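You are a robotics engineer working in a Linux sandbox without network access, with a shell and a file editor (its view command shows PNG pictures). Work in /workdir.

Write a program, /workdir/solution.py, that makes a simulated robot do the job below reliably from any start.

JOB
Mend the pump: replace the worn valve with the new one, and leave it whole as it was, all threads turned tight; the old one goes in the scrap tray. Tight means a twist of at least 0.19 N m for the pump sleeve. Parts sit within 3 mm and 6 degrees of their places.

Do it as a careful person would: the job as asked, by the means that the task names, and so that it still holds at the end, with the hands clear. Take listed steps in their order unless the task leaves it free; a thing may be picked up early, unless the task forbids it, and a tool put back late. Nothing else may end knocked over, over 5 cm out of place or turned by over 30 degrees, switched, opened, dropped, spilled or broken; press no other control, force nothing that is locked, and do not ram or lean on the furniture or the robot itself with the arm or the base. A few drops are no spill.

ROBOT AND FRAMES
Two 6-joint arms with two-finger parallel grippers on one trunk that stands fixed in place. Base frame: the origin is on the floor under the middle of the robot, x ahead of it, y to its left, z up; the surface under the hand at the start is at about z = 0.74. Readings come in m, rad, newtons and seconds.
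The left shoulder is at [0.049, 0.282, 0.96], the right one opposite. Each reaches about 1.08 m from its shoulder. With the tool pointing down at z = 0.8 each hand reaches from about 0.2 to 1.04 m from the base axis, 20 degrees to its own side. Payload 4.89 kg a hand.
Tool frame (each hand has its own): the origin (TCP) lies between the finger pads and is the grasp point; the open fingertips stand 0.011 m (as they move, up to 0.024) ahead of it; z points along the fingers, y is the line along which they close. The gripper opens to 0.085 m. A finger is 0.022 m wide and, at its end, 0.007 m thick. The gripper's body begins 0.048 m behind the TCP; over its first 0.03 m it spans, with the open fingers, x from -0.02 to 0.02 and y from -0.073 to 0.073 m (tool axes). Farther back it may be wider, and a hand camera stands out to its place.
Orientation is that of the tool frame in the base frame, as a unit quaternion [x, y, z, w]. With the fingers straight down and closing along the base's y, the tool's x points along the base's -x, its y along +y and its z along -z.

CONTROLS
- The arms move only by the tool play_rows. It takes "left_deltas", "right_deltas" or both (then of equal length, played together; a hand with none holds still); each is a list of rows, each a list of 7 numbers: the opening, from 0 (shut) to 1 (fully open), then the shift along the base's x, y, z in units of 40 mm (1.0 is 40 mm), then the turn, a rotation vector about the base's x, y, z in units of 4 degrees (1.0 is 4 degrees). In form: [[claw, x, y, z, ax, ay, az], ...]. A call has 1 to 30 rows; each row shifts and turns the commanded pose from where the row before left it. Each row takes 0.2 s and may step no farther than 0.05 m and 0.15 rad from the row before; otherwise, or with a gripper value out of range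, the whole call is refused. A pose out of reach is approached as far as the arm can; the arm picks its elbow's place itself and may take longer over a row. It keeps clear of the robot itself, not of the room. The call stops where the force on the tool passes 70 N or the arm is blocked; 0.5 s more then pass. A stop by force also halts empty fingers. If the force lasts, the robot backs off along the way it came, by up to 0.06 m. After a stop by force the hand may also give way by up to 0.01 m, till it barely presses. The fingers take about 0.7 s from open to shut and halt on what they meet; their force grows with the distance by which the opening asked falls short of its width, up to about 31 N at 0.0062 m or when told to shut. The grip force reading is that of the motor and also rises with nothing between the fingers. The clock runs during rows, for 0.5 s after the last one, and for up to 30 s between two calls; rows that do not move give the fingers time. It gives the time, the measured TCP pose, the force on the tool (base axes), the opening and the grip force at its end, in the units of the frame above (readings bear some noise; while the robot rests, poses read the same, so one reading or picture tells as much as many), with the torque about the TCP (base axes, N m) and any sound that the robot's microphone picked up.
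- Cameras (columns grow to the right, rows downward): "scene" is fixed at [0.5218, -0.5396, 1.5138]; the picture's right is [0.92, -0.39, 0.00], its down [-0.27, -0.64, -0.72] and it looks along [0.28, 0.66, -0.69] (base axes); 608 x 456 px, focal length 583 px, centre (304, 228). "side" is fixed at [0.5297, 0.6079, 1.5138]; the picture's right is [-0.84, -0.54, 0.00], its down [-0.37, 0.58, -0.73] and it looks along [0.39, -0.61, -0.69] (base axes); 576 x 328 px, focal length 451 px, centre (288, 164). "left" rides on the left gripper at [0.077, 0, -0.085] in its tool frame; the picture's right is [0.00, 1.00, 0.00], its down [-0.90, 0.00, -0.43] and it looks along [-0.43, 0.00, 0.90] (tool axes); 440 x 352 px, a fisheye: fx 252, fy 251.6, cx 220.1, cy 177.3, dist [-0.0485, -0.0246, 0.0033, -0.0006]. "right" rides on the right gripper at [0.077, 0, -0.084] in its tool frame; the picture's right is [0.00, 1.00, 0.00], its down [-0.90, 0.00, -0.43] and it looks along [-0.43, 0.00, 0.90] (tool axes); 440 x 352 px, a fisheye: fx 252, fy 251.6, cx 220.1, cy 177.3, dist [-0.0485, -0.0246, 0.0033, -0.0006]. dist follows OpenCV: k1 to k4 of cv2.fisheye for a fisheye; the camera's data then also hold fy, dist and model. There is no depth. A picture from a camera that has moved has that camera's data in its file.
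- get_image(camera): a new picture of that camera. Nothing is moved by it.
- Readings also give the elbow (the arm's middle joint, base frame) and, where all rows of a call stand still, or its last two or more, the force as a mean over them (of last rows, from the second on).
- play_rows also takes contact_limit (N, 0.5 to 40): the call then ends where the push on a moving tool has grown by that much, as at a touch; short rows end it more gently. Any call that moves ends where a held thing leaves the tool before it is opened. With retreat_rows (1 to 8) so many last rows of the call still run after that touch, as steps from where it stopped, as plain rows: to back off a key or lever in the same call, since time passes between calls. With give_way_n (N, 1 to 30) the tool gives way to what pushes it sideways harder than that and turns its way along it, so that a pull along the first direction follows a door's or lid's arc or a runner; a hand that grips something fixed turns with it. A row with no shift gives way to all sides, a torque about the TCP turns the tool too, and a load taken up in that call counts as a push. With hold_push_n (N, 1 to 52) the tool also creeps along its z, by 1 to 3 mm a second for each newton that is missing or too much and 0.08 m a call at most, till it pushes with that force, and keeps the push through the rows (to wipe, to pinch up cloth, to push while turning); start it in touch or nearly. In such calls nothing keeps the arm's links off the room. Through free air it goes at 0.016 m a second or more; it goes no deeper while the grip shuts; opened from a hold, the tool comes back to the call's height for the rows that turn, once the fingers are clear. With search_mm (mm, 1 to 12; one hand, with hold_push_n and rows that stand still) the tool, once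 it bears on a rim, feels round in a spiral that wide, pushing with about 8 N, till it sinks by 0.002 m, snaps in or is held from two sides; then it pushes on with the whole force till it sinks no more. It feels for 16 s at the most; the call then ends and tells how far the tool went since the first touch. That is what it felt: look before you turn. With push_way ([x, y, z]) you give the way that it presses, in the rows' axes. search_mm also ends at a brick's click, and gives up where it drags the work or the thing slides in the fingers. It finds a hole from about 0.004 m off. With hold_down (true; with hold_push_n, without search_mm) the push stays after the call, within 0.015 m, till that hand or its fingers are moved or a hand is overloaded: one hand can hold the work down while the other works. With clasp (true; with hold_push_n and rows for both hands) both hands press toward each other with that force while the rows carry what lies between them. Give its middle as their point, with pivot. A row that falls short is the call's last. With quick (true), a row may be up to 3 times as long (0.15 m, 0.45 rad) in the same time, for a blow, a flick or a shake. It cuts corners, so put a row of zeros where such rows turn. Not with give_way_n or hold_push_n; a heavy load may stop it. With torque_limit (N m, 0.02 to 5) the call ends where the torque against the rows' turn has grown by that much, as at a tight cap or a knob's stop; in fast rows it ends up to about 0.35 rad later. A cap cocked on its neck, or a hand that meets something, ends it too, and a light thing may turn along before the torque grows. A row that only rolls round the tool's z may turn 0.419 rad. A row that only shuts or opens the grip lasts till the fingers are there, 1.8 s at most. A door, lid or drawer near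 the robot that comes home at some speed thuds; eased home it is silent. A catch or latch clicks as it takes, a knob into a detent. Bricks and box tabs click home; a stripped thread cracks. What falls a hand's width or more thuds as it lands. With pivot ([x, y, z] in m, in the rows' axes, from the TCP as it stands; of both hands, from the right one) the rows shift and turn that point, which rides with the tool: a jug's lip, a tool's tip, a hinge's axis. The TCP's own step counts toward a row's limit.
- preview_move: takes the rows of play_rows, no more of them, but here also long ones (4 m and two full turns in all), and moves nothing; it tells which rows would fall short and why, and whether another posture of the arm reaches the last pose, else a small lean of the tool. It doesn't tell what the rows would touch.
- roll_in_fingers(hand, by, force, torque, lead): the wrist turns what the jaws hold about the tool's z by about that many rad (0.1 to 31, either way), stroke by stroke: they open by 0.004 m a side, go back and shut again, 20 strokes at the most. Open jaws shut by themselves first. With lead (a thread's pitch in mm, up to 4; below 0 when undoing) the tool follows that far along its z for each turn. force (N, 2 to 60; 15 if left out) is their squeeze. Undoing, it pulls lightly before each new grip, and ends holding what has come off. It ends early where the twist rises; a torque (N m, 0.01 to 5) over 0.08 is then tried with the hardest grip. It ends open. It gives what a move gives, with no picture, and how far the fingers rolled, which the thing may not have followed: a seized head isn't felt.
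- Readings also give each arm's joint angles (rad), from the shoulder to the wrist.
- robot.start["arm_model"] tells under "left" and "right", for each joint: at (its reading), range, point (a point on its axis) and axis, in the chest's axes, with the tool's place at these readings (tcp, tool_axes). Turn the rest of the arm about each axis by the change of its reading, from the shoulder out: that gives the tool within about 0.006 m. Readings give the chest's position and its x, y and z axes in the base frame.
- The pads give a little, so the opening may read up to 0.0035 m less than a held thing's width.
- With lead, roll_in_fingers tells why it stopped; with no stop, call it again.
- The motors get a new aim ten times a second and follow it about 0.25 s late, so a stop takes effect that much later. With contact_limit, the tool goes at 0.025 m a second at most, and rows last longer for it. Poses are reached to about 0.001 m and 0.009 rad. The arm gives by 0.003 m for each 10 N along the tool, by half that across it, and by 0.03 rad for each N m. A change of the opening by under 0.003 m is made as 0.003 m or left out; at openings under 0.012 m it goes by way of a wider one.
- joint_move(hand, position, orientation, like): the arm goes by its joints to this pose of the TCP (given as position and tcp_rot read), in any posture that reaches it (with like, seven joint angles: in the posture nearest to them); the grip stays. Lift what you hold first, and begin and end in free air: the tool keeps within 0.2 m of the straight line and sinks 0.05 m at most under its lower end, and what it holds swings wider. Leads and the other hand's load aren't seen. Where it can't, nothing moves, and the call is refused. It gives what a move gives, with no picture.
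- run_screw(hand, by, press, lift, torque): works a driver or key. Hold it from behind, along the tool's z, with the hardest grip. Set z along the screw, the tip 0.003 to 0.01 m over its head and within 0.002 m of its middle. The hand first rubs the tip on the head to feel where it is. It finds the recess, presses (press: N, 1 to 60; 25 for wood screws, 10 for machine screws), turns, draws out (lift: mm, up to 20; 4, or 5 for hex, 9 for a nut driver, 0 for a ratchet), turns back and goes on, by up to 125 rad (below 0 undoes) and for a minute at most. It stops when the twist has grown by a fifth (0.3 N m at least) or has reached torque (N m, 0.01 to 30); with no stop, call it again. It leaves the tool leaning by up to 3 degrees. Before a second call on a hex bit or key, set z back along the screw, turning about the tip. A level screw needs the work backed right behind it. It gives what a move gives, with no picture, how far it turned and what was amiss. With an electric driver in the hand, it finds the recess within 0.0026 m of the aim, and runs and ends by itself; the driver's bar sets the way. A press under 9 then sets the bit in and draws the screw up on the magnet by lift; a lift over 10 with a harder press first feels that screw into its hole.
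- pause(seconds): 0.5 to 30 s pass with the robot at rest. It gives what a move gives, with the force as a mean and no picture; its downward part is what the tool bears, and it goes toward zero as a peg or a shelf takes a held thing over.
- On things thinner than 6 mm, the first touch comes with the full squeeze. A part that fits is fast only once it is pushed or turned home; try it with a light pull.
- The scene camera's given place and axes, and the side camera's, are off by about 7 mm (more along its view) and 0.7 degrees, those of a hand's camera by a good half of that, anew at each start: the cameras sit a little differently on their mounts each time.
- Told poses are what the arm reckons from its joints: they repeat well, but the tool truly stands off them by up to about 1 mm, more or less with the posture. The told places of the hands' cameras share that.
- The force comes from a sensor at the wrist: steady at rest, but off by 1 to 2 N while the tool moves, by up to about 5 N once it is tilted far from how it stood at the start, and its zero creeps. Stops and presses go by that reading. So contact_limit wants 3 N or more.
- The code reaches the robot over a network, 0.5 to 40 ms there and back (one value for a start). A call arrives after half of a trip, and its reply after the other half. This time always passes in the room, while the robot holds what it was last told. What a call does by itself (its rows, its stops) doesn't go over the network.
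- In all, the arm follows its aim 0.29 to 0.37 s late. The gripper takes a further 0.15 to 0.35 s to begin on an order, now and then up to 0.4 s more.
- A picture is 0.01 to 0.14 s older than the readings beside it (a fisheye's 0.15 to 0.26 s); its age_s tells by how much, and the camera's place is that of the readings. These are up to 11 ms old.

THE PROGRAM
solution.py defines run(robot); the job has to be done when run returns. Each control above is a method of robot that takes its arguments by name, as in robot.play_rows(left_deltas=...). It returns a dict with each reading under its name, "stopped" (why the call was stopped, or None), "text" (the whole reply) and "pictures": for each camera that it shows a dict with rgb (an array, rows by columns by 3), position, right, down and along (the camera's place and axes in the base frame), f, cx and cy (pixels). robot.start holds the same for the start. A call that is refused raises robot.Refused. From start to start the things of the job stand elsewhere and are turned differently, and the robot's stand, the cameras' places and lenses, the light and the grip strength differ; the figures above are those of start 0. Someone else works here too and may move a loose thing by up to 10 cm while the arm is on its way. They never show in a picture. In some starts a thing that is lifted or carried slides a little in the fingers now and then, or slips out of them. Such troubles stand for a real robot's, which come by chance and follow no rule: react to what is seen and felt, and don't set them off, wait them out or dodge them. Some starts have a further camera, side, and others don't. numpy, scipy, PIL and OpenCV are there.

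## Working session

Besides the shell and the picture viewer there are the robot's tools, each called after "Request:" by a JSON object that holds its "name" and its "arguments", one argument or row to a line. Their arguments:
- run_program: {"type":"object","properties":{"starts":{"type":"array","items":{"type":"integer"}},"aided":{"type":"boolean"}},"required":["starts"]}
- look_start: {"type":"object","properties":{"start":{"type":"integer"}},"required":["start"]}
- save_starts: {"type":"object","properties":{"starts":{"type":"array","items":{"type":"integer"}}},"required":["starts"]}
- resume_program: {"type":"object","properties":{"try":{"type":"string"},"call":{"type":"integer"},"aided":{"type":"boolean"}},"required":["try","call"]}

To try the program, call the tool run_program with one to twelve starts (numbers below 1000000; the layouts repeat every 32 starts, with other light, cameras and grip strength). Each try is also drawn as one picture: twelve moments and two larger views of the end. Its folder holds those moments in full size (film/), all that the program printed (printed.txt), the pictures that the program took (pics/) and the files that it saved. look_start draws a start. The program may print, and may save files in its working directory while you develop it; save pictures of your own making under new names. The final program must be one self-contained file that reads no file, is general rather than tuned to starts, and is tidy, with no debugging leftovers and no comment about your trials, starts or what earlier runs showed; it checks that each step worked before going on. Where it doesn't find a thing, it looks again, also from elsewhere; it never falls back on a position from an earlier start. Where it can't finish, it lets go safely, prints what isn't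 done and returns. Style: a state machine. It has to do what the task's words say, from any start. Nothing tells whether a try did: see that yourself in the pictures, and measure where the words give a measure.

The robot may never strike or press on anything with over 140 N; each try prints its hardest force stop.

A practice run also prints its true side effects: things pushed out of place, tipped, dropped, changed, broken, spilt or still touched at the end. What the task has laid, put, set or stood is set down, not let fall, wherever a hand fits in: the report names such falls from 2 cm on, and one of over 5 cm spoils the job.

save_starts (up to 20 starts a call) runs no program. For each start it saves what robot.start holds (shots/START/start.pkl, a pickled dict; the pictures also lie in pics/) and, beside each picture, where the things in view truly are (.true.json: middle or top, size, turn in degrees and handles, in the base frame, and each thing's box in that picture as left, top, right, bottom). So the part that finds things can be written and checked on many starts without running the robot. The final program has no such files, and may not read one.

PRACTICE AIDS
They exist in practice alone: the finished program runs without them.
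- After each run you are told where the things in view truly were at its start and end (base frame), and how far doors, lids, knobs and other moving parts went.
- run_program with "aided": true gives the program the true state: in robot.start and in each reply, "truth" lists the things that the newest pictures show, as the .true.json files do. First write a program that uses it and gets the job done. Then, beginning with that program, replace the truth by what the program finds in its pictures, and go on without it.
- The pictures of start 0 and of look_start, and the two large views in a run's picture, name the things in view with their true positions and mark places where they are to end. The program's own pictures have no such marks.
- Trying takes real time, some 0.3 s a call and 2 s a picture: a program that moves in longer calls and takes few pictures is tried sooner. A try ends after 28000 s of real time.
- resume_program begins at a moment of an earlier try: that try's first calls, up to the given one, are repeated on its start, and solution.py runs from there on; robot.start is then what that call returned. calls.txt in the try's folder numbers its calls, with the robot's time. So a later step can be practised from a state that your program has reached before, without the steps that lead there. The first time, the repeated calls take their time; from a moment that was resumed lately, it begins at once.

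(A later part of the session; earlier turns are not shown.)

View /workdir/view/m.png

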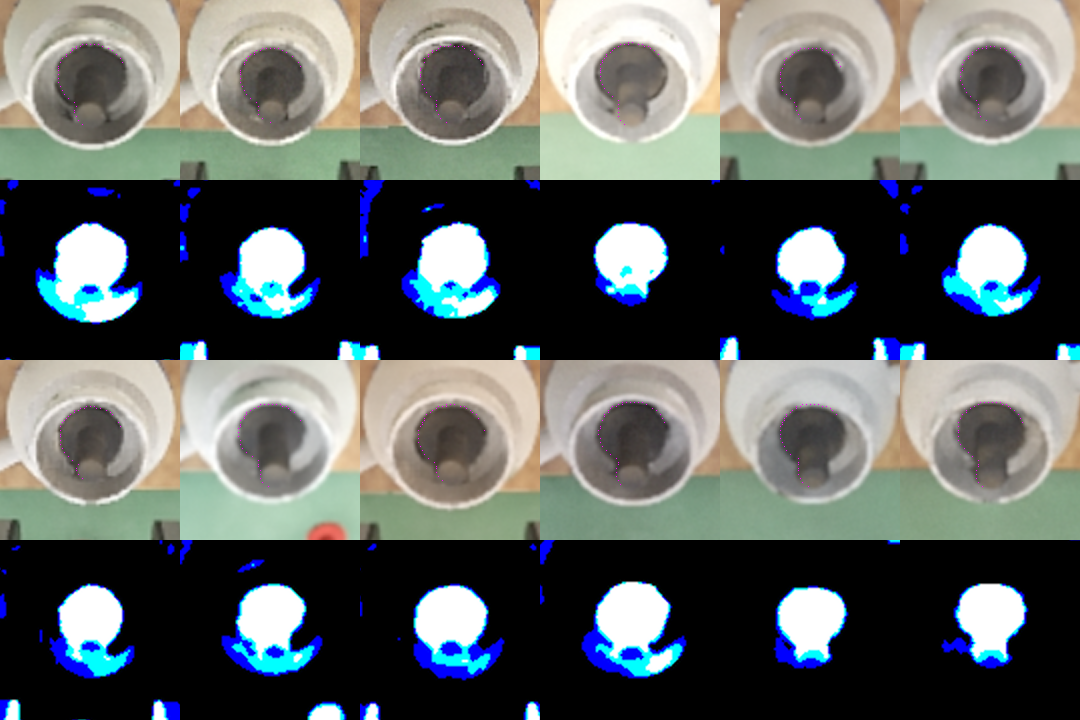

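```bash
cd /workdir && ls && ls dev && wc -l src/* && cat src/core.py
```

```text
dev
pics
runs
shots
solution.py
src
start0
view
build.py
col.py
col2.py
drop.py
e1.py
e2.py
e3.py
e4.py
e5.py
e6.py
ed.py
errs.py
fallback_022.py
leaf.pkl
lib.py
m0.npy
mock.py
mont.py
slides.py
sol.py
sum.sh
t_ident.py
t_plan.py
t_survey.py
tab.py
trace.py
u.py
v1.py
v2.py
vis0.py
x_b.py
x_search.py
x_tight.py
  282 src/arm.py
  210 src/bench.py
  389 src/core.py
  419 src/job.py
 1300 total
"""Mend the carboy pump: swap its worn valve for the new one and put it together again.

The job is a state machine (Job). It keeps a model of the bench (Bench), which it fills
from pictures (View) and uses to plan clear moves for the arms (Arm).
"""
from collections import Counter
from dataclasses import dataclass, replace
from functools import lru_cache, partial
from itertools import chain, product

import cv2
import numpy as np
from scipy.spatial.transform import Rotation

TABLE_Z = 0.74
UP = np.array([0.0, 0.0, 1.0])
LEVEL = np.eye(3)


def turn(vector):
    return Rotation.from_rotvec(vector).as_matrix()


def unit(vectors):
    return vectors / np.linalg.norm(vectors, axis=-1, keepdims=True)


def heading(angle):
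    return np.array([np.cos(angle), np.sin(angle), 0.0])


def tipped(yaw, tilt):
    """Axes whose z leans from the vertical by tilt, toward the heading yaw."""
    return turn(UP * yaw) @ turn([0, tilt, 0])


def apart(a, b):
    """Distance in the table's plane."""
    return np.linalg.norm(np.asarray(a)[..., :2] - np.asarray(b)[..., :2], axis=-1)


def grid(*axes):
    return np.stack(np.meshgrid(*axes, indexing="ij"), -1).reshape(-1, len(axes))


def ring(radius, z, count=12):
    return np.array([radius * heading(2 * np.pi * k / count) + UP * z for k in range(count)])


def frame(half_x, half_y, z):
    """Points round a rectangle."""
    points = grid(*[np.linspace(-1, 1, 5)] * 2, [1])
    return points[np.abs(points[:, :2]).max(1) == 1] * [half_x, half_y, z]


# ------------------------------------------------------------------ shapes

def slab(half_x, half_y, corner, low, high, edge=0.0):
    """The signed distance to a box with rounded corners and edges."""
    def distance(p):
        a, b = np.abs(p[..., 0]) - half_x + corner, np.abs(p[..., 1]) - half_y + corner
        side = np.hypot(np.maximum(a, 0), np.maximum(b, 0)) + np.minimum(np.maximum(a, b), 0) - corner + edge
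        lid = np.abs(p[..., 2] - (low + high) / 2) - (high - low) / 2 + edge
        return np.hypot(np.maximum(side, 0), np.maximum(lid, 0)) + np.minimum(np.maximum(side, lid), 0) - edge
    return distance


def disc(radius, low, high, edge=0.0):
    return slab(radius, radius, radius, low, high, edge)


def wedge(half_x, half_y, ridge_y, height):
    """The signed distance to a block that narrows to a ridge along x."""
    def distance(p):
        y, z = p[..., 1] - ridge_y, p[..., 2] - height
        faces = [(side * y * height + z * run) / np.hypot(height, run) for side, run in ((1, half_y - ridge_y), (-1, half_y + ridge_y))]
        return np.max([*faces, -p[..., 2], np.abs(p[..., 0]) - half_x], axis=0)
    return distance


def hollow(outer, inner):
    return lambda p: np.maximum(outer(p), -inner(p))


@dataclass(eq=False)
class Solid:
    """A union of pieces at a place. Its origin is the middle of its foot; span is its bounding radius."""
    pieces: list
    height: float
    span: float
    place: np.ndarray = None
    axes: np.ndarray = None

    def at(self, place, axes=LEVEL):
        return replace(self, place=np.array(place, float), axes=axes)

    @property
    def axis(self):
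        return self.axes[:, 2]

    @property
    def tilt(self):
        return np.arccos(np.clip(self.axis[2], -1, 1))

    @property
    def azimuth(self):
        return np.arctan2(self.axis[1], self.axis[0])

    @property
    def standing(self):
        return self.tilt < 0.3

    @property
    def inverted(self):
        return self.tilt > np.pi - 0.3

    @property
    def lying(self):
        return not (self.standing or self.inverted)

    @property
    def middle(self):
        return self.place + self.axis * self.height / 2

    def distance(self, points):
        local = (points - self.place) @ self.axes
        return np.min([piece(local) for piece in self.pieces], axis=0)

    def miss(self, eye, rays, rounds=6):
        """The angle by which each ray passes the (convex) pieces; negative where it hits one."""
        start, ways = (eye - self.place) @ self.axes, rays @ self.axes
        best, rows, steps = np.full(len(rays), np.inf), np.arange(len(rays)), np.linspace(-1, 1, 7)
        for piece in self.pieces:
            depth, reach = rays @ (self.middle - eye), self.span
            for _ in range(rounds):
                depths = depth[:, None] + reach * steps
                values = piece(start + depths[..., None] * ways[:, None])
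                nearest = values.argmin(1)
                depth, reach = depths[rows, nearest], reach / 3
            best = np.minimum(best, values[rows, nearest] / np.maximum(depth, 0.02))
        return best


@dataclass(eq=False)
class Part:
    """A loose, round part of the pump."""
    name: str
    steps: list     # its outside as discs from the foot up: radius, height, rounding of the edges
    hem: float      # the lowest band of it, which mirrors the table and so doesn't show
    seat: float     # the height of its foot over the table, when it is in the pump
    width: float    # its width where it is gripped
    grip: float     # the height of that grip over its foot
    rim: float      # the opening at which the fingertips bear on its top
    colour: str = None

    def __post_init__(self):
        (self.radius, self.flange, _), (top_radius, self.height, _) = self.steps[0], self.steps[-1]
        pieces = [disc(radius, self.hem, height, edge) for radius, height, edge in self.steps]
        self.solid = Solid(pieces, self.height, np.hypot(self.radius, self.height / 2))
        self.hull = np.vstack([ring(radius, z, 16) for radius, height, _ in self.steps for z in (0, height)])
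        self.lying_tilt = np.pi / 2 + np.arctan2(self.radius - top_radius, self.height - self.flange)

    def hold(self, solid):
        """The height of the grip over the foot and the width there; upside down, the part is taken by its foot."""
        return (self.flange * 0.4, 2 * self.radius) if solid.inverted else (self.grip, self.width)

    def resting(self, spot, axes=LEVEL):
        """The part with its middle over a spot and its lowest point at that spot's height."""
        return self.solid.at(spot - axes[:, 2] * [1, 1, 0] * self.height / 2 - UP * (self.hull @ axes[2]).min(), axes)


VALVE_STEPS = [(0.013, 0.004, 0.0005), (0.005, 0.034, 0.0005)]
WORN = Part("worn valve", VALVE_STEPS, 0.002, 0.071, 0.010, 0.026, 0.0)
NEW = Part("new valve", VALVE_STEPS, 0.002, 0.071, 0.010, 0.026, 0.0, "red")
GUIDE = Part("valve guide", [(0.0195, 0.004, 0.0002), (0.0105, 0.028, 0.0005)], 0.0035, 0.075, 0.021, 0.021, 0.015)
BELLOWS = Part("pump bellows", [(0.0186, 0.046, 0.001)], 0.002, 0.079, 0.038, 0.026, 0.024)
PLUNGER = Part("pump plunger", [(0.023, 0.013, 0.001), (0.018, 0.034, 0.0015)], 0.001, 0.118, 0.0365, 0.021, 0.014, "blue")
SLEEVE = Part("pump sleeve", [(0.0284, 0.0255, 0.0015), (0.0271, 0.062, 0.003)], 0.001, 0.071, 0.056, 0.036, 0.043)

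PLATE = Solid([slab(0.0542, 0.0742, 0.0025, 0, 0.018)], 0.018, 0.093)
BODY = Solid([disc(0.04, 0, 0.062, 0.004), disc(0.03, 0, 0.071), disc(0.0245, 0, 0.087)], 0.087, 0.06)
SPOUT = Solid([slab(0.066, 0.008, 0.008, 0, 0.075)], 0.075, 0.08)
KNOB = Solid([disc(0.0178, 0, 0.019, 0.0015), disc(0.0189, -0.0001, 0.0001)], 0.019, 0.03)
TRAY = Solid([hollow(slab(0.065, 0.05, 0.01, 0, 0.022), slab(0.056, 0.041, 0.005, 0.004, 0.05))], 0.022, 0.085)
LEAFLET = Solid([wedge(0.22, 0.105, 0.057, 0.28)], 0.28, 0.3)
FLANKS = [Solid([slab(0.45, 0.3, 0, 0, 2)], 2, 1.2).at([0, y, 0]) for y in (-0.88, 0.88)]    # the unseen room beside the robot
TRAY_FLOOR = 0.004
KNOB_FOOT = SLEEVE.seat + SLEEVE.height

# What should be seen where, for a thing standing at the origin: points and a score for each colour.
PUMP_LOOKS = [(ring(0.006, 0.142, 4), {"blue": 2}), (ring(0.012, 0.095, 4), {"pale": 1, "green": -2}),
              (ring(0.047, 0.018, 8), {"wood": 1, "green": -2}), (ring(0.11, 0, 8), {"green": 1})]
PLATE_LOOKS = [(frame(0.05, 0.07, 0.018), {"green": -1}), (frame(0.064, 0.084, 0.01), {"wood": -1})]
SPOUT_LOOKS = [(grid(np.arange(0.06, 0.11, 0.005), [0], [0.062]), {"pale": 1})]
TRAY_LOOKS = [(np.vstack([frame(0.058, 0.043, 0.02), frame(0.03, 0.02, 0.01)]), {"yellow": 1, "green": -1}),
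              (frame(0.076, 0.061, 0.01), {"yellow": -1})]
LEAFLET_LOOKS = [(np.vstack([frame(0.2, 0.088, 0), [0, -0.092, 0] + grid(np.linspace(-0.2, 0.2, 5), [0.15], [0.26]),
                             [0, -0.092, 0] + grid(np.linspace(-0.2, 0.2, 5), [0.075], [0.13])]), {"pale": 0.5, "green": -2}),
                 (frame(0.225, 0.11, 0), {"green": 1})]


def fingertip(width):
    """How far the fingertips stand ahead of the TCP at this opening."""
    return np.interp(width, [0.02, 0.038, 0.056, 0.07, 0.085], [0.024, 0.0225, 0.0196, 0.016, 0.011])


@lru_cache(maxsize=None)
def finger_spheres(width):
    """Both fingers as spheres (x, y, z, radius) in the tool frame."""
    tip = fingertip(width)
    finger = np.vstack([
        grid([-0.0073, 0, 0.0073], [width / 2 + 0.0036], tip - np.arange(0.0036, 0.04, 0.0055), [0.0038]),
        grid([-0.007, 0.007], [width / 2 + 0.009], [tip - 0.026, tip - 0.035], [0.007]),
        grid([-0.009, 0.009], [width / 2 + 0.016], [tip - 0.045], [0.012]),
        grid([-0.009, 0.009], [width / 3 + 0.032], [tip - 0.06], [0.012]),
        grid([-0.009, 0.009], [width / 5 + 0.044], [tip / 2 - 0.061], [0.013]),
        grid([-0.009, 0.009], [width / 12 + 0.054], [-0.075], [0.014]),
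        grid([-0.009, 0.009], [0.014], [-0.066], [0.018])])
    return np.vstack([finger, finger * [1, -1, 1, 1]])


HAND_SPHERES = np.array([[0, 0, -0.1, 0.045], [0, 0, -0.14, 0.046], [0, 0, -0.18, 0.05], [0, 0, -0.24, 0.065],
                         [-0.045, 0, -0.11, 0.027], [0.055, 0, -0.115, 0.021], [0.083, 0, -0.097, 0.028]])
CAMERA_PLACE, CAMERA_WAY = np.array([0.077, 0, -0.085]), np.array([-0.43, 0, 0.9])


# ------------------------------------------------------------------ pictures

class View:
    """A picture with its camera model and its pixels sorted by colour."""

    def __init__(self, picture, arm=None):
        self.rgb = picture["rgb"].astype(np.float32)
        self.size = np.array(self.rgb.shape[1::-1])
        self.focal = np.array([picture["f"], picture.get("fy", picture["f"])])
        self.centre = np.array([picture["cx"], picture["cy"]])
        self.angles = np.linspace(0, 1.3, 600)
        if picture.get("model") == "fisheye":
            self.radii = self.angles * np.polyval([*picture["dist"][::-1], 1], self.angles ** 2)
        else:
            self.radii = np.tan(self.angles)
        u, _, vt = np.linalg.svd([picture["right"], picture["down"], picture["along"]])
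        self.told = np.array(picture["position"]), u @ vt
        self.eye, self.axes = self.pose(arm.mount if arm else np.zeros(6))
        self.hidden = self.blind_spots(arm)
        self.sort_colours()

    def pose(self, mount):
        """The camera's place and axes, given the error of its mount (shift and turn)."""
        eye, axes = self.told
        return eye + mount[:3] @ axes, turn(mount[3:]) @ axes

    def project(self, points):
        q = (points - self.eye) @ self.axes.T
        off = np.hypot(q[..., 0], q[..., 1]) + 1e-9
        radius = np.interp(np.arctan2(off, q[..., 2]), self.angles, self.radii, right=50)
        return self.centre + self.focal * q[..., :2] * (radius / off)[..., None]

    def bearings(self, pixels):
        q = (pixels - self.centre) / self.focal
        radius = np.linalg.norm(q, axis=-1, keepdims=True) + 1e-9
        angle = np.interp(radius, self.radii, self.angles)
        return np.concatenate([q / radius * np.sin(angle), np.cos(angle)], -1)

    def rays(self, pixels):
        return self.bearings(pixels) @ self.axes

    def on_level(self, pixels, z):
        rays = self.rays(pixels)
        return self.eye + rays * (z - self.eye[2]) / np.minimum(rays[..., 2:], -1e-3)

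    def sample(self, image, points):
        """The image's values where these points show; zero where they don't."""
        columns, rows = np.moveaxis(np.clip(np.rint(self.project(points)).astype(int), 0, self.size - 1), -1, 0)
        return image[rows, columns] * ~self.hidden[rows, columns]

    def blind_spots(self, arm):
        """The pixels at the picture's rim and, for a hand's camera, behind the fingers."""
        def spot(pixel, radius, value):
            cv2.circle(mask, np.rint(pixel).astype(int).tolist(), round(radius), value, -1)

        mask = np.full(self.rgb.shape[:2], arm is not None, np.uint8)
        if arm:
            spot(self.centre, 0.9 * self.focal[0], 0)
            for *centre, radius in finger_spheres(arm.width):
                centre = arm.place + arm.axes @ centre
                spot(self.project(centre), self.focal[0] * radius / np.linalg.norm(centre - self.eye) + 3, 1)
        return np.pad(mask[3:-3, 3:-3], 3, constant_values=1) > 0

    def sort_colours(self):
        """Colours are taken relative to the table's green, which cancels the camera's cast."""
        smooth = np.log(cv2.GaussianBlur(self.rgb, (0, 0), 0.7) + 4)
        red, blue, light = smooth[..., 0] - smooth[..., 1], smooth[..., 2] - smooth[..., 1], smooth[..., 1]
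        top = grid(np.arange(0.45, 1.15, 0.01), np.arange(-0.6, 0.6, 0.01), [TABLE_Z])
        samples = np.stack([self.sample(channel, top) for channel in (red, blue, light)], 1)
        green = samples[(samples[:, 0] < -0.12) & (samples[:, 1] < -0.03) & (samples[:, 1] > -0.55)]
        table = np.median(green, axis=0) if len(green) > 20 else [-0.33, -0.26, 4.95]
        red, blue, light = red - table[0], blue - table[1], light - table[2]
        self.green = (red < 0.19) & (red > -0.16) & (np.abs(blue) < 0.17) & (red + blue < 0.22) & (light > -1.3)
        self.wood = (red > 0.43) & (red < 0.85) & (blue > -0.35) & (blue < -0.02) & (light > -0.85)
        self.yellow = (blue < np.clip(light - 0.3, -0.35, -0.2)) & (red > 0.2) & (light > -0.9)
        self.red = red > 0.95
        self.blue = (blue > 0.28) & (blue - red > 0.2)
        self.pale = (red > 0.2) & (red < 0.48) & (blue > -0.02) & (blue < 0.36) & (light > -0.6)
        self.ground = self.green | self.wood | self.yellow

    def pixels(self, mask, near=None):
        """The visible pixels of a mask, or only those about a solid."""
        pixels = np.argwhere(mask & ~self.hidden)[:, ::-1]
        return pixels[self.within(near, self.rays(pixels), 0.015)] if near else pixels

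    def within(self, solid, rays, slack):
        offset = solid.middle - self.eye
        return rays @ unit(offset) > np.sqrt(max(0, 1 - (solid.span + slack) ** 2 / (offset @ offset)))

    def covered(self, solids, rays, slack=0.012):
        """Which rays hit one of the solids, or pass it by less than an angle."""
        hit = np.zeros(len(rays), bool)
        for solid in solids:
            near = self.within(solid, rays, 0.01) & ~hit
            hit[near] = solid.miss(self.eye, rays[near], 4) < slack
        return hit

    def outline(self, inside, outside, near, others=()):
        """Bearings, finer than a pixel, of the border between two masks about a solid."""
        body = cv2.GaussianBlur(inside.astype(np.float32), (0, 0), 1.2)
        filled = (body > 0.5).astype(np.uint8)
        pixels = self.pixels(filled > cv2.erode(filled, cv2.getStructuringElement(cv2.MORPH_CROSS, (3, 3))), near)
        pixels = pixels[~self.covered(others, self.rays(pixels))]
        if not len(pixels):
            return np.zeros((0, 3))
        x, y = pixels.T
        outward = unit(np.stack([body[y, x - 1] - body[y, x + 1], body[y - 1, x] - body[y + 1, x]], 1) + 1e-9)
        steps = np.linspace(-2.5, 3.5, 13)
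        across = (pixels[:, None] + steps[:, None] * outward[:, None]).astype(np.float32)
        backed = cv2.remap((outside & ~self.hidden).astype(np.uint8), across[:, -2:], None, cv2.INTER_NEAREST).all(1)
        colours = cv2.remap(self.rgb, across, None, cv2.INTER_LINEAR)
        colours -= colours[:, -2:].mean(1, keepdims=True)
        change = colours[:, :2].mean(1, keepdims=True)
        share = np.clip((colours * change).sum(-1) / ((change ** 2).sum(-1) + 1), 0, 1)
        depth = steps[0] - 0.25 + 0.5 * share.sum(1)
        return self.bearings(pixels + depth[:, None] * outward)[backed]

    def errors(self, solid, outline, mount=None):
        """How many pixels each point of an outline lies outside the solid."""
        eye, axes = (self.eye, self.axes) if mount is None else self.pose(mount)
        return solid.miss(eye, outline @ axes) * self.focal[0]


def solve(errors, spread, scales):
    """Robust least squares. errors(x) gives pixels; x is expected within about +-spread of zero."""
    spread = np.array(spread, float)
    x, size = np.zeros(len(spread)), len(spread)
    for scale in scales:
        now = errors(x * spread)
        slopes = np.stack([(errors((x + 0.05 * step) * spread) - now) / 0.05 for step in np.eye(size)], 1)
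        weighted = slopes.T / (1 + (now / scale) ** 2) ** 2 / 4
        x -= np.linalg.solve(weighted @ slopes + np.eye(size), weighted @ now + x)
    return x * spread


def posed(points, poses):
    """A thing's points for each of its poses (x, y, yaw) on the table."""
    (x, y, z), cos, sin = points.T, np.cos(poses[:, 2:]), np.sin(poses[:, 2:])
    return np.stack(np.broadcast_arrays(poses[:, :1] + cos * x - sin * y, poses[:, 1:2] + sin * x + cos * y, TABLE_Z + z), -1)


def vote(views, looks, poses):
    """For each pose, how well the views agree with a thing's looks."""
    total = np.zeros(len(poses))
    for points, scores in looks:
        world = posed(points, poses)
        for view in views:
            total += view.sample(sum(score * getattr(view, colour) for colour, score in scores.items()), world).mean(1)
    return total


def best_pose(views, solid, looks, poses, step, yaw_step, least):
    """The solid at the place, near one of the poses, that suits its looks best; None if no view scores enough."""
    if not len(poses):
        return None
    for shrink in (2, 4, 8, 16):
        scores = vote(views, looks, poses)
        ties = poses[scores > scores.max() - 1e-6]
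        best = ties[np.argmin(apart(ties, ties.mean(0)))]
        poses = best + grid(*[np.arange(-3, 4)] * 3) * [step, step, yaw_step] / shrink
    if max(vote([view], looks, best[None])[0] for view in views) < least:
        return None
    return solid.at([*best[:2], TABLE_Z], turn(UP * best[2]))
```

```bash
cd /workdir && cat src/bench.py
```

```text
# ------------------------------------------------------------------ the bench

class Bench:
    """What is known to stand where."""
    CELL = 0.01
    XS, YS = np.arange(0.25, 1.5, CELL), np.arange(-0.9, 0.9, CELL)
    CELLS = grid(XS, YS, [TABLE_Z])

    def __init__(self):
        self.seen_bare = np.zeros(len(self.CELLS), bool)
        self.pump = self.plate = self.spout = self.tray = self.leaflet = None
        self.stack = [WORN, GUIDE, BELLOWS, PLUNGER, SLEEVE]
        self.loose, self.avoid = {}, []

    def seated(self, part):
        return part.solid.at(self.pump + UP * part.seat)

    def stack_top(self):
        return TABLE_Z + max([BODY.height] + [part.seat + part.height for part in self.stack])

    def uprights(self, skip=None):
        """All that stands up from the ground, which is the table, the plate and the tray."""
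        solids = [self.leaflet, self.spout] + [solid for part, solid in self.loose.items() if part is not skip]
        if self.pump is not None:
            solids += [BODY.at(self.pump)] + [self.seated(part) for part in self.stack if part is not skip]
        return [solid for solid in solids if solid]

    def obstacles(self, skip=None):
        return self.uprights(skip) + FLANKS + [solid for solid in (self.plate, self.tray) if solid]

    def note_bare(self, view):
        self.seen_bare |= view.sample(view.green, self.CELLS)

    def maps(self):
        """For each cell, how far it lies inside the bare table top, and inside the table's edge."""
        bare = self.seen_bare.reshape(len(self.XS), len(self.YS)).astype(np.uint8)
        bare = cv2.morphologyEx(bare, cv2.MORPH_OPEN, np.ones((5, 5), np.uint8))
        _, labels = cv2.connectedComponents(bare)
        bare = (labels == 1 + np.bincount(labels.ravel(), minlength=2)[1:].argmax()).astype(np.uint8)
        top = np.zeros_like(bare)
        if bare.any():
            cv2.fillConvexPoly(top, cv2.convexHull(cv2.findNonZero(bare)), 1)
        return [self.CELL * cv2.distanceTransform(np.pad(mask, 1), cv2.DIST_L2, 3)[1:-1, 1:-1] for mask in (bare, top)]

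    def on_table(self, points):
        index = np.rint((points[..., :2] - self.CELLS[0, :2]) / self.CELL).astype(int)
        index = np.clip(index, 0, [len(self.XS) - 1, len(self.YS) - 1])
        return self.maps()[1][index[..., 0], index[..., 1]] > 1.5 * self.CELL

    def free_spots(self, arm, skip=None):
        """A few spots of bare table with room for a part and for the arm over it, the handiest first."""
        bare, top = (distances.ravel() for distances in self.maps())
        spots, solids = self.CELLS[(bare > 0.05) & (top > 0.08)], self.obstacles(skip)
        room = np.min([solid.distance(spots + UP * 0.01) - (0.04 if solid is self.leaflet else 0) for solid in solids], axis=0)
        reach = apart(spots, arm.base)
        cost = apart(spots, self.pump) + 3 * np.maximum(reach - 0.8, 0) + 3 * np.maximum(0.55 - reach, 0)
        order = np.argsort(cost + 6 * np.maximum(0.08 - room, 0))
        chosen = list(self.avoid)
        for spot in spots[order[room[order] > 0.05]]:
            if all(apart(spot, other) > 0.04 for other in chosen) and arm.room(Pose(spot + UP * 0.035), 0.06, solids) > 0.003:
                chosen.append(spot)
            if len(chosen) == len(self.avoid) + 5:
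                break
        return chosen[len(self.avoid):]

    def find_furniture(self, views, keep_pump=False):
        """Place the pump, the tray and the leaflet, as far as the views show them."""
        def candidates(foot, step, yaws):
            poses = grid(np.arange(0.35, 1.4, step), np.arange(-0.8, 0.8, step), yaws)
            return poses[self.on_table(posed(foot, poses)).all(1)]

        body = best_pose(views, BODY, PUMP_LOOKS, candidates(ring(0.03, 0, 4), 0.012, [0.0]), 0.012, 0, 2.8)
        if body:
            self.pump = self.pump if keep_pump else body.place
            poses = candidates(ring(0.03, 0, 4), 0.025, np.arange(0, np.pi, 0.5))
            self.tray = best_pose(views, TRAY, TRAY_LOOKS, poses, 0.025, 0.5, 0.45)
            poses = candidates(grid([-0.16, 0.16], [-0.06, 0.03], [0]), 0.03, np.arange(0, 2 * np.pi, 0.15))
            facing = apart(posed(np.array([[0, -0.1, 0]]), poses)[:, 0], self.pump) < apart(poses, self.pump)
            self.leaflet = best_pose(views, LEAFLET, LEAFLET_LOOKS, poses[facing], 0.03, 0.15, 0.5)

    def find_tray(self, view):
        """Place the tray anew, near where it was; tell whether the view shows it."""
        poses = self.tray.place * [1, 1, 0] + grid(*[np.arange(-0.16, 0.161, 0.02)] * 2, np.arange(0, np.pi, 0.4))
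        tray = best_pose([view], TRAY, TRAY_LOOKS, poses, 0.02, 0.4, 0.35)
        self.tray = tray or self.tray
        return tray is not None

    def measure_pump(self, views, arm):
        """Fit the pump's axis and the error of the camera's mount together; tell whether they fit."""
        pump = self.pump
        knob = KNOB.at(pump + UP * KNOB_FOOT)
        plate = best_pose(views, PLATE, PLATE_LOOKS, grid(pump[:1], pump[1:2], np.arange(0, np.pi, 0.1)), 0.004, 0.1, -np.inf)
        outlines = [(view, view.outline(view.blue, ~view.blue, knob)[::2], view.outline(view.wood, view.green, plate)[::3])
                    for view in views]

        def solids(x):
            return knob.at(knob.place + [*x[6:8], 0]), plate.at(pump + [*x[6:8], 0] + [*x[8:10], 0], plate.axes @ turn(UP * x[10]))

        def errors(x):
            return np.concatenate([view.errors(solid, outline, x[:6])
                                   for view, *both in outlines for solid, outline in zip(solids(x), both)])

        x = solve(errors, [0.004] * 3 + [0.008] * 3 + [0.01] * 2 + [0.002] * 2 + [0.1], [30, 15, 8, 4, 2, 1.5, 1, 1, 1])
        fitting = np.abs(errors(x)) < 1
        knob, self.plate = solids(x)
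        self.pump = knob.place - UP * KNOB_FOOT
        if fitting.sum() < 60 * len(views) or fitting.mean() < 0.7:
            return False
        arm.mount = x[:6]
        for view in views:
            view.eye, view.axes = view.pose(arm.mount)
        yaws = np.arange(-np.pi, np.pi, 0.02)
        yaw = yaws[np.argmax(vote(views, SPOUT_LOOKS, grid(self.pump[:1], self.pump[1:2], yaws)))]
        self.spout = SPOUT.at(self.pump + 0.066 * heading(yaw), turn(UP * yaw))
        return True

    def strays(self, view, part):
        """Where the view shows a patch that may be the part and that nothing else explains."""
        odd = cv2.morphologyEx((~view.ground).astype(np.uint8), cv2.MORPH_OPEN, np.ones((3, 3), np.uint8))
        pixels = view.pixels(odd > 0)
        level = TABLE_Z + part.height / 3
        pixels = pixels[self.on_table(view.on_level(pixels, level))]
        pixels = pixels[~view.covered(self.uprights(part), view.rays(pixels))]
        odd[:] = 0
        odd[pixels[:, 1], pixels[:, 0]] = 1
        _, labels, stats, centres = cv2.connectedComponentsWithStats(cv2.morphologyEx(odd, cv2.MORPH_OPEN, np.ones((3, 3), np.uint8)))
        found = []
        for label in 1 + np.flatnonzero(stats[1:, cv2.CC_STAT_AREA] > 15):
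            middle = view.on_level(centres[label], level)
            area = stats[label, cv2.CC_STAT_AREA] * (np.linalg.norm(middle - view.eye) / view.focal[0]) ** 2
            size = area / (np.pi * part.radius ** 2)
            if 0.35 < size < 3 and self.right_colour(view, labels == label, part):
                found.append((abs(np.log(size / 1.3)), middle))
        return [middle for _, middle in sorted(found, key=lambda pair: pair[0])]

    @staticmethod
    def right_colour(view, where, part):
        return all((getattr(view, colour)[where].mean() > 0.3) == (colour == part.colour) for colour in ("red", "blue"))

    def fit_part(self, views, part, guesses, spread):
        """The best of the guesses, fitted to the part's outline in the views, or None if none fits.

        spread tells how far a guess may be off: across the table, in height, in azimuth and in tilt.
        """
        others = self.uprights(part)
        outlines = [(view, view.outline(~view.ground, view.ground, guesses[0], others)) for view in views]
        if min(len(outline) for _, outline in outlines) < 20:
            return None

        def errors(solid):
            return np.concatenate([view.errors(solid, outline) for view, outline in outlines])

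        def fitted(guess):
            def moved(x):
                axes = tipped(guess.azimuth + x[3], guess.tilt + x[4])
                return guess.at(guess.middle + x[:3] - axes[:, 2] * part.height / 2, axes)
            return moved(solve(lambda x: errors(moved(x)), [spread[0], *spread], [12, 6, 3, 2, 1.5, 1, 1]))

        grounded = [solid for guess in guesses if abs((solid := fitted(guess)).middle[2] - guess.middle[2]) < 0.008]
        best = min(grounded, key=lambda solid: np.minimum(np.abs(errors(solid)), 3).sum(), default=None)
        return best if best and all(self.agrees(view, part, best) for view in views) else None

    def agrees(self, view, part, solid):
        """Whether the part, placed so, fills its place in the view and has ground round it."""
        pixels = view.pixels(np.indices(view.hidden.shape).sum(0) % 2 == 0, solid)
        pixels = pixels[~view.covered(self.uprights(part), view.rays(pixels))]
        errors = solid.miss(view.eye, view.rays(pixels), 4) * view.focal[0]
        inside, around = (tuple(pixels[chosen, ::-1].T) for chosen in (errors < -1, (errors > 2) & (errors < 5)))
        if min(len(inside[0]), len(around[0])) < 15:
            return False
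        return view.ground[inside].mean() < 0.3 and view.ground[around].mean() > 0.65 and self.right_colour(view, inside, part)

    def track(self, view, part):
        """Place the part anew, near where it was; tell whether the view shows it there."""
        known = self.loose[part]
        solid = self.fit_part([view], part, [known], [0.004, 1e-5, 0.1 if known.lying else 1e-4, 1e-4])
        if solid:
            self.loose[part] = solid
        return solid is not None

    def identify(self, views, part, middle):
        """Place the part near a point, standing, lying or upside down; tell whether it is there."""
        spot = np.array([*middle[:2], self.ground_height(middle)])
        postures = [(0, 0)] + [(0, np.pi)] * (part is not BELLOWS) + [(k * np.pi / 4, part.lying_tilt) for k in range(8)]
        solid = self.fit_part(views, part, [part.resting(spot, tipped(*posture)) for posture in postures], [0.01, 0.005, 0.4, 0.1])
        if solid and not solid.lying:
            spot = np.array([*solid.middle[:2], self.ground_height(solid.middle)])
            upright = part.resting(spot, tipped(0, np.pi * round(solid.tilt / np.pi)))
            solid = self.fit_part(views[-1:], part, [upright], [0.004, 1e-5, 1e-4, 1e-4]) or solid
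        if solid:
            self.loose[part] = solid
        return solid is not None

    def ground_height(self, point):
        if self.plate.distance(np.array([*point[:2], self.plate.middle[2]])) < 0:
            return TABLE_Z + PLATE.height
        return TABLE_Z + (TRAY_FLOOR if self.in_tray(point, 0) else 0)

    def in_tray(self, point, slack):
        return (np.abs((point - self.tray.place) @ self.tray.axes)[:2] < np.array([0.056, 0.041]) - slack).all()

    def scrapped(self):
        return WORN in self.loose and self.in_tray(self.loose[WORN].middle, 0)

    def gone(self, view):
        """The loose parts in whose places the view shows bare table."""
        return [part for part, solid in self.loose.items()
                if view.sample(view.green, 0.3 * solid.middle + 0.7 * (solid.place + part.hull @ solid.axes.T)).all()]
```

```bash
cd /workdir && cat src/arm.py
```

```text
# ------------------------------------------------------------------ the arms

FULL_OPENING, FULL_STRETCH = 0.085, 0.805
ROW_TIME = 0.2
FREE_SPEED, CARRY_SPEED = 0.2, 0.1
TOUCH = 4.0
HOVER = 0.06
THREAD_PITCH = 0.003


class Setback(Exception):
    """A step didn't go as planned."""


@dataclass(eq=False)
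class Pose:
    """A pose of the tool. Its fingers close along a level line; it leans about that line."""
    place: np.ndarray
    yaw: float = 0.0
    lean: float = 0.0

    def __post_init__(self):
        self.axes = tipped(self.yaw, self.lean) * [-1, 1, -1]

    def shifted(self, shift):
        return Pose(self.place + shift, self.yaw, self.lean)

    def raised(self, height):
        return self.shifted(UP * height)

    def line_to(self, goal, step, angle):
        count = int(np.ceil(max(np.linalg.norm(goal.place - self.place) / step,
                                np.hypot(goal.yaw - self.yaw, goal.lean - self.lean) / angle, 1)))
        return [Pose(self.place + k * (goal.place - self.place), self.yaw + k * (goal.yaw - self.yaw),
                     self.lean + k * (goal.lean - self.lean)) for k in np.arange(1, count + 1) / count]


class Arm:
    """One arm: its readings, its reach and its plain moves."""

    def __init__(self, robot, side):
        self.robot, self.side, self.sign = robot, side, 1 if side == "left" else -1
        self.base = np.add(robot.start["arm_model"][side]["point"][0], robot.start["chest position"])
        self.rest = Pose(np.array([0.45, 0.38 * self.sign, 1.16]), 0.0, -0.3)
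        self.mount = np.zeros(6)
        self.held = self.held_width = self.in_hand = None
        self.read(robot.start)
        self.opening = FULL_OPENING

    def read(self, reply):
        def reading(name):
            return np.array(reply[f"{self.side}_{name}"])

        self.place, self.axes = reading("position"), Rotation.from_quat(reading("tcp_rot")).as_matrix()
        self.width, self.twist = float(reading("gripper_width")), reading("ft_torque") @ self.axes[:, 2]
        self.stopped = reply.get("stopped") or ""
        joints = reading("joint angles")
        yaw = np.arctan2(-self.axes[0, 1], self.axes[1, 1])
        yaw += 2 * np.pi * round((self.sign * (joints[-1] - joints[0]) - yaw) / (2 * np.pi))
        self.pose = Pose(self.place, yaw, np.arctan2(-self.axes[:, 2] @ heading(yaw), -self.axes[2, 2]))

    def play(self, rows, **options):
        rows = [[self.opening / FULL_OPENING, *map(float, row)] for row in rows]
        self.read(self.robot.play_rows(**{f"{self.side}_deltas": rows}, **options))
        if self.held and self.width < self.held_width - 0.004:
            self.held = None
            raise Setback("a part slipped out of the fingers")

    def wait(self, rows=2):
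        self.play([np.zeros(6)] * rows)

    def move(self, goal, speed=None, **options):
        """Go straight to a pose; tell whether the way was free."""
        speed = speed or (CARRY_SPEED if self.held else FREE_SPEED)
        place, axes, rows = self.place, self.axes, []
        for pose in self.pose.line_to(goal, speed * ROW_TIME, 0.11):
            rows.append([*(pose.place - place) / 0.04, *Rotation.from_matrix(pose.axes @ axes.T).as_rotvec(degrees=True) / 4])
            place, axes = pose.place, pose.axes
        for first in range(0, len(rows), 30):
            self.play(rows[first:first + 30], **options)
            if self.stopped:
                return False
        if np.linalg.norm(goal.place - self.place) > 0.008:
            raise Setback("the arm fell short of its aim")
        return True

    def go(self, goal, speed=None):
        if not self.move(goal, speed):
            raise Setback("the arm was stopped on its way")

    def feel_down(self, pose, beyond=0.006):
        """Sink to a pose and a little beyond; return how far over it the hand touched, or None."""
        for height, speed in ((0.035, 0.025), (0.018, 0.02), (0.007, 0.015), (-beyond, 0.006)):
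            if self.place[2] > pose.place[2] + height + 0.002 and not self.move(pose.raised(height), speed, contact_limit=TOUCH):
                return self.place[2] - pose.place[2]
        return None

    def feel_round(self):
        """Let a held part that bears on a rim feel for its way in; tell whether it sank."""
        height = self.place[2]
        self.play([np.zeros(6)] * 2, hold_push_n=2 * TOUCH, search_mm=5)
        sank = height - self.place[2] > 0.002
        self.go(self.pose.raised(0.003), 0.015)
        return sank

    def set_opening(self, opening):
        opening = min(max(opening, 0), FULL_OPENING)
        if abs(opening - self.opening) > 0.002 or abs(opening - self.width) > 0.004:
            self.opening = opening
            self.wait(1)

    def take(self, part, solid):
        """Shut the fingers on a part that stands so; tell whether they found its width."""
        self.set_opening(0)
        self.wait(1)
        if abs(self.width - part.hold(solid)[1]) > 0.003:
            return False
        self.note_hold(part, solid)
        return True

    def note_hold(self, part, solid):
        """Keep the part's pose in the tool frame; the pads square and centre it between them."""
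        axis = solid.axis @ self.axes
        self.held, self.held_width = part, self.width
        self.in_hand = part.solid.at((solid.place - self.place) @ self.axes * [1, 0, 1], tipped(0, np.arctan2(axis[0], axis[2])))

    def withdraw(self):
        """Let go of whatever the fingers hold and rise clear of it, as far as the arm reaches."""
        self.held = None
        self.set_opening(self.width + 0.025)
        self.wait(1)
        for height in (HOVER, HOVER / 2):
            if self.links(self.pose.raised(height)) is not None:
                return self.go(self.pose.raised(height))

    def roll(self, by, torque):
        """Turn what lies between the jaws along its thread; return why that ended."""
        self.held = None
        self.read(self.robot.roll_in_fingers(hand=self.side, by=by, force=30, lead=np.sign(by) * THREAD_PITCH * 1000, torque=torque))
        return self.stopped

    def wring(self, torque):
        """Grip and turn clockwise in small steps, up to a torque; return the twist reached."""
        self.wait()
        slack = self.twist
        self.set_opening(0)
        for _ in range(12):
            self.play([[0, 0, 0, 0, 0, -0.2]] * 2 + [np.zeros(6)] * 2)
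            if slack - self.twist > torque:
                break
        return slack - self.twist

    def look(self):
        self.wait()
        return View(self.robot.get_image(camera=self.side)["pictures"][self.side], self)

    def links(self, pose, stretch=FULL_STRETCH):
        """The wrist and forearm as spheres, or None where the arm can't take this pose."""
        way = pose.axes[:, 2]
        wrist = pose.place - 0.242 * way - self.base
        radius = np.hypot(*wrist[:2])
        if radius < 0.22:
            return None
        azimuth = np.arctan2(wrist[1], wrist[0]) + self.sign * np.arcsin(0.133 / radius)
        across = heading(azimuth + np.pi / 2)
        if abs(way @ across) > 0.9 or abs(pose.yaw - azimuth) > 2.75:
            return None
        bend = wrist - 0.1 * unit(np.cross(way, across))
        end = bend + self.sign * 0.133 * across
        length = np.linalg.norm(end)
        if not 0.22 < length < stretch:
            return None
        along = (length ** 2 + 0.425 ** 2 - 0.392 ** 2) / (2 * length)
        elbow = unit(end) * along + np.cross(unit(end), across) * np.sqrt(0.425 ** 2 - along ** 2)
        centres = np.vstack([np.linspace(bend, end, 3), np.linspace(end, elbow, 13)[1:]])
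        return np.column_stack([self.base + centres, [0.06] * 3 + [0.046] * 11 + [0.06]])

    def room(self, pose, opening, solids, load=()):
        """The least gap between the solids and the arm with its load; negative if it hits them or the table, or can't reach."""
        links = self.links(pose)
        if links is None:
            return -1.0
        spheres = np.vstack([finger_spheres(round(opening, 3)), HAND_SPHERES, *[[*point, 0] for point in load]])
        spheres[:, :3] = pose.place + spheres[:, :3] @ pose.axes.T
        spheres = np.vstack([spheres, links])
        if (spheres[:, 2] - spheres[:, 3])[spheres[:, 3] > 0].min() < TABLE_Z + 0.001:
            return -1.0
        return min([1.0] + [(solid.distance(spheres[:, :3]) - spheres[:, 3]).min() for solid in solids])

    def travel(self, goal, bench, opening=None):
        """Go to a pose over the lowest way that is clear of all on the bench."""
        opening = self.opening if opening is None else opening
        solids = bench.obstacles(self.held)
        load = self.in_hand.place + self.held.hull @ self.in_hand.axes.T if self.held else ()

        def room(pose):
            return self.room(pose, self.width if self.held else max(opening, self.width), solids, load)

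        def over(pose, z, stretch):
            pose = pose.raised(z - pose.place[2])
            for _ in range(25):
                if self.links(pose, stretch) is not None:
                    break
                pose = pose.shifted(0.01 * unit((self.base - pose.place) * [1, 1, 0]))
            return pose

        def clear(way, gap):
            first, last = min(gap, room(self.pose) - 0.003), np.clip(room(goal) - 0.004, 0, gap)
            leasts = [first, gap, last] if len(way) > 2 else [last]
            return all(room(pose) >= least for a, b, least in zip(way, way[1:], leasts) for pose in a.line_to(b, 0.015, 0.15))

        heights = np.arange(max(self.place[2], goal.place[2]), 1.26, 0.02)
        ways = (way for gap, stretch in product((0.015, 0.005), (FULL_STRETCH, 0.76, 0.7))
                for way in chain([[self.pose, goal]], ([self.pose, over(self.pose, z, stretch), over(goal, z, stretch), goal] for z in heights))
                if clear(way, gap))
        way = next(ways, None)
        if way is None:
            raise Setback("there is no clear way for the arm")
        if len(way) > 2:
            self.go(way.pop(1))
        if not self.held:
            self.opening = min(opening, FULL_OPENING)
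        for pose in way[1:]:
            self.go(pose)


# ------------------------------------------------------------------ grips and releases

YAWS = sorted(np.radians(np.arange(-210, 211, 15)), key=abs)
LEANS = np.radians([0, -10, 10, -20, 20, -30, 30, -40, 40, -50, 50, -60, 60])
MOST_LEAN = np.radians(68)
MARGINS = (0.012, 0.0015)
BITE = 0.006


def fits(arm, pose, width, solids, margin):
    """Whether the hand, shut and open, has room at a pose and can come down on it."""
    return (arm.links(pose, FULL_STRETCH - margin) is not None and arm.links(pose.raised(HOVER + 0.01)) is not None
            and all(arm.room(pose, min(opening, FULL_OPENING), solids) > margin for opening in (width + 0.025, width)))


def grips(arm, bench, part, solid, leans=LEANS, plain_yaw=0.0):
    """The poses in which the hand can take a part, the roomiest and plainest first."""
    height, width = part.hold(solid)
    solids = bench.obstacles(part)
    flange = replace(solid, pieces=solid.pieces[:1]) if width < 2 * part.radius - 0.004 else None
    fingers = finger_spheres(width)
    yaws = solid.azimuth + np.pi * np.arange(-2, 3) if solid.lying else YAWS
    plain_lean = 0.35 if solid.lying else 0.7 if solid.inverted else 0.0
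    choices = sorted(product(yaws, leans), key=lambda c: abs(c[0] - plain_yaw) + 5 * abs(abs(c[1]) - plain_lean))
    floor = bench.ground_height(solid.middle) + 0.002
    for margin in MARGINS:
        for yaw, lean in choices:
            axes = Pose(solid.place, yaw, lean).axes
            for higher in (0, 0.003, 0.006):
                place = solid.place + solid.axis * (height + higher) - axes[:, 2] * (fingertip(width) - BITE)
                centres = place + fingers[:, :3] @ axes.T
                lift = UP * max(0, floor - (centres[:, 2] - fingers[:, 3]).min())
                if not flange or (flange.distance(centres + lift) - fingers[:, 3]).min() > 0.0007:
                    pose = Pose(place + lift, yaw, lean)
                    if fits(arm, pose, width, solids, margin):
                        yield pose
                    break


def release_pose(arm, bench, part, in_hand, width, margins, spots, tilt=0.0, askew=(0.0,)):
    """A pose in which the hand rests the part on one of the spots with this tilt, or None.

    askew lists by how much the tilt may fall short, for the part to settle by itself.
    """
    solids = bench.obstacles(part)
    pitch = np.arctan2(-in_hand.axis[0], -in_hand.axis[2])
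    exact = min(((sign * tilt - pitch + np.pi) % (2 * np.pi) - np.pi for sign in (1, -1)), key=abs)
    leans = [lean for lean in exact - np.sign(exact) * np.minimum(askew, abs(exact)) if abs(lean) < MOST_LEAN]
    for margin, lean, spot, yaw in product(margins, leans, spots, YAWS):
        axes = Pose(spot, yaw, lean).axes
        pose = Pose(part.resting(spot, axes @ in_hand.axes).place - axes @ in_hand.place, yaw, lean)
        if fits(arm, pose, width, solids, margin):
            return pose
    return None
```

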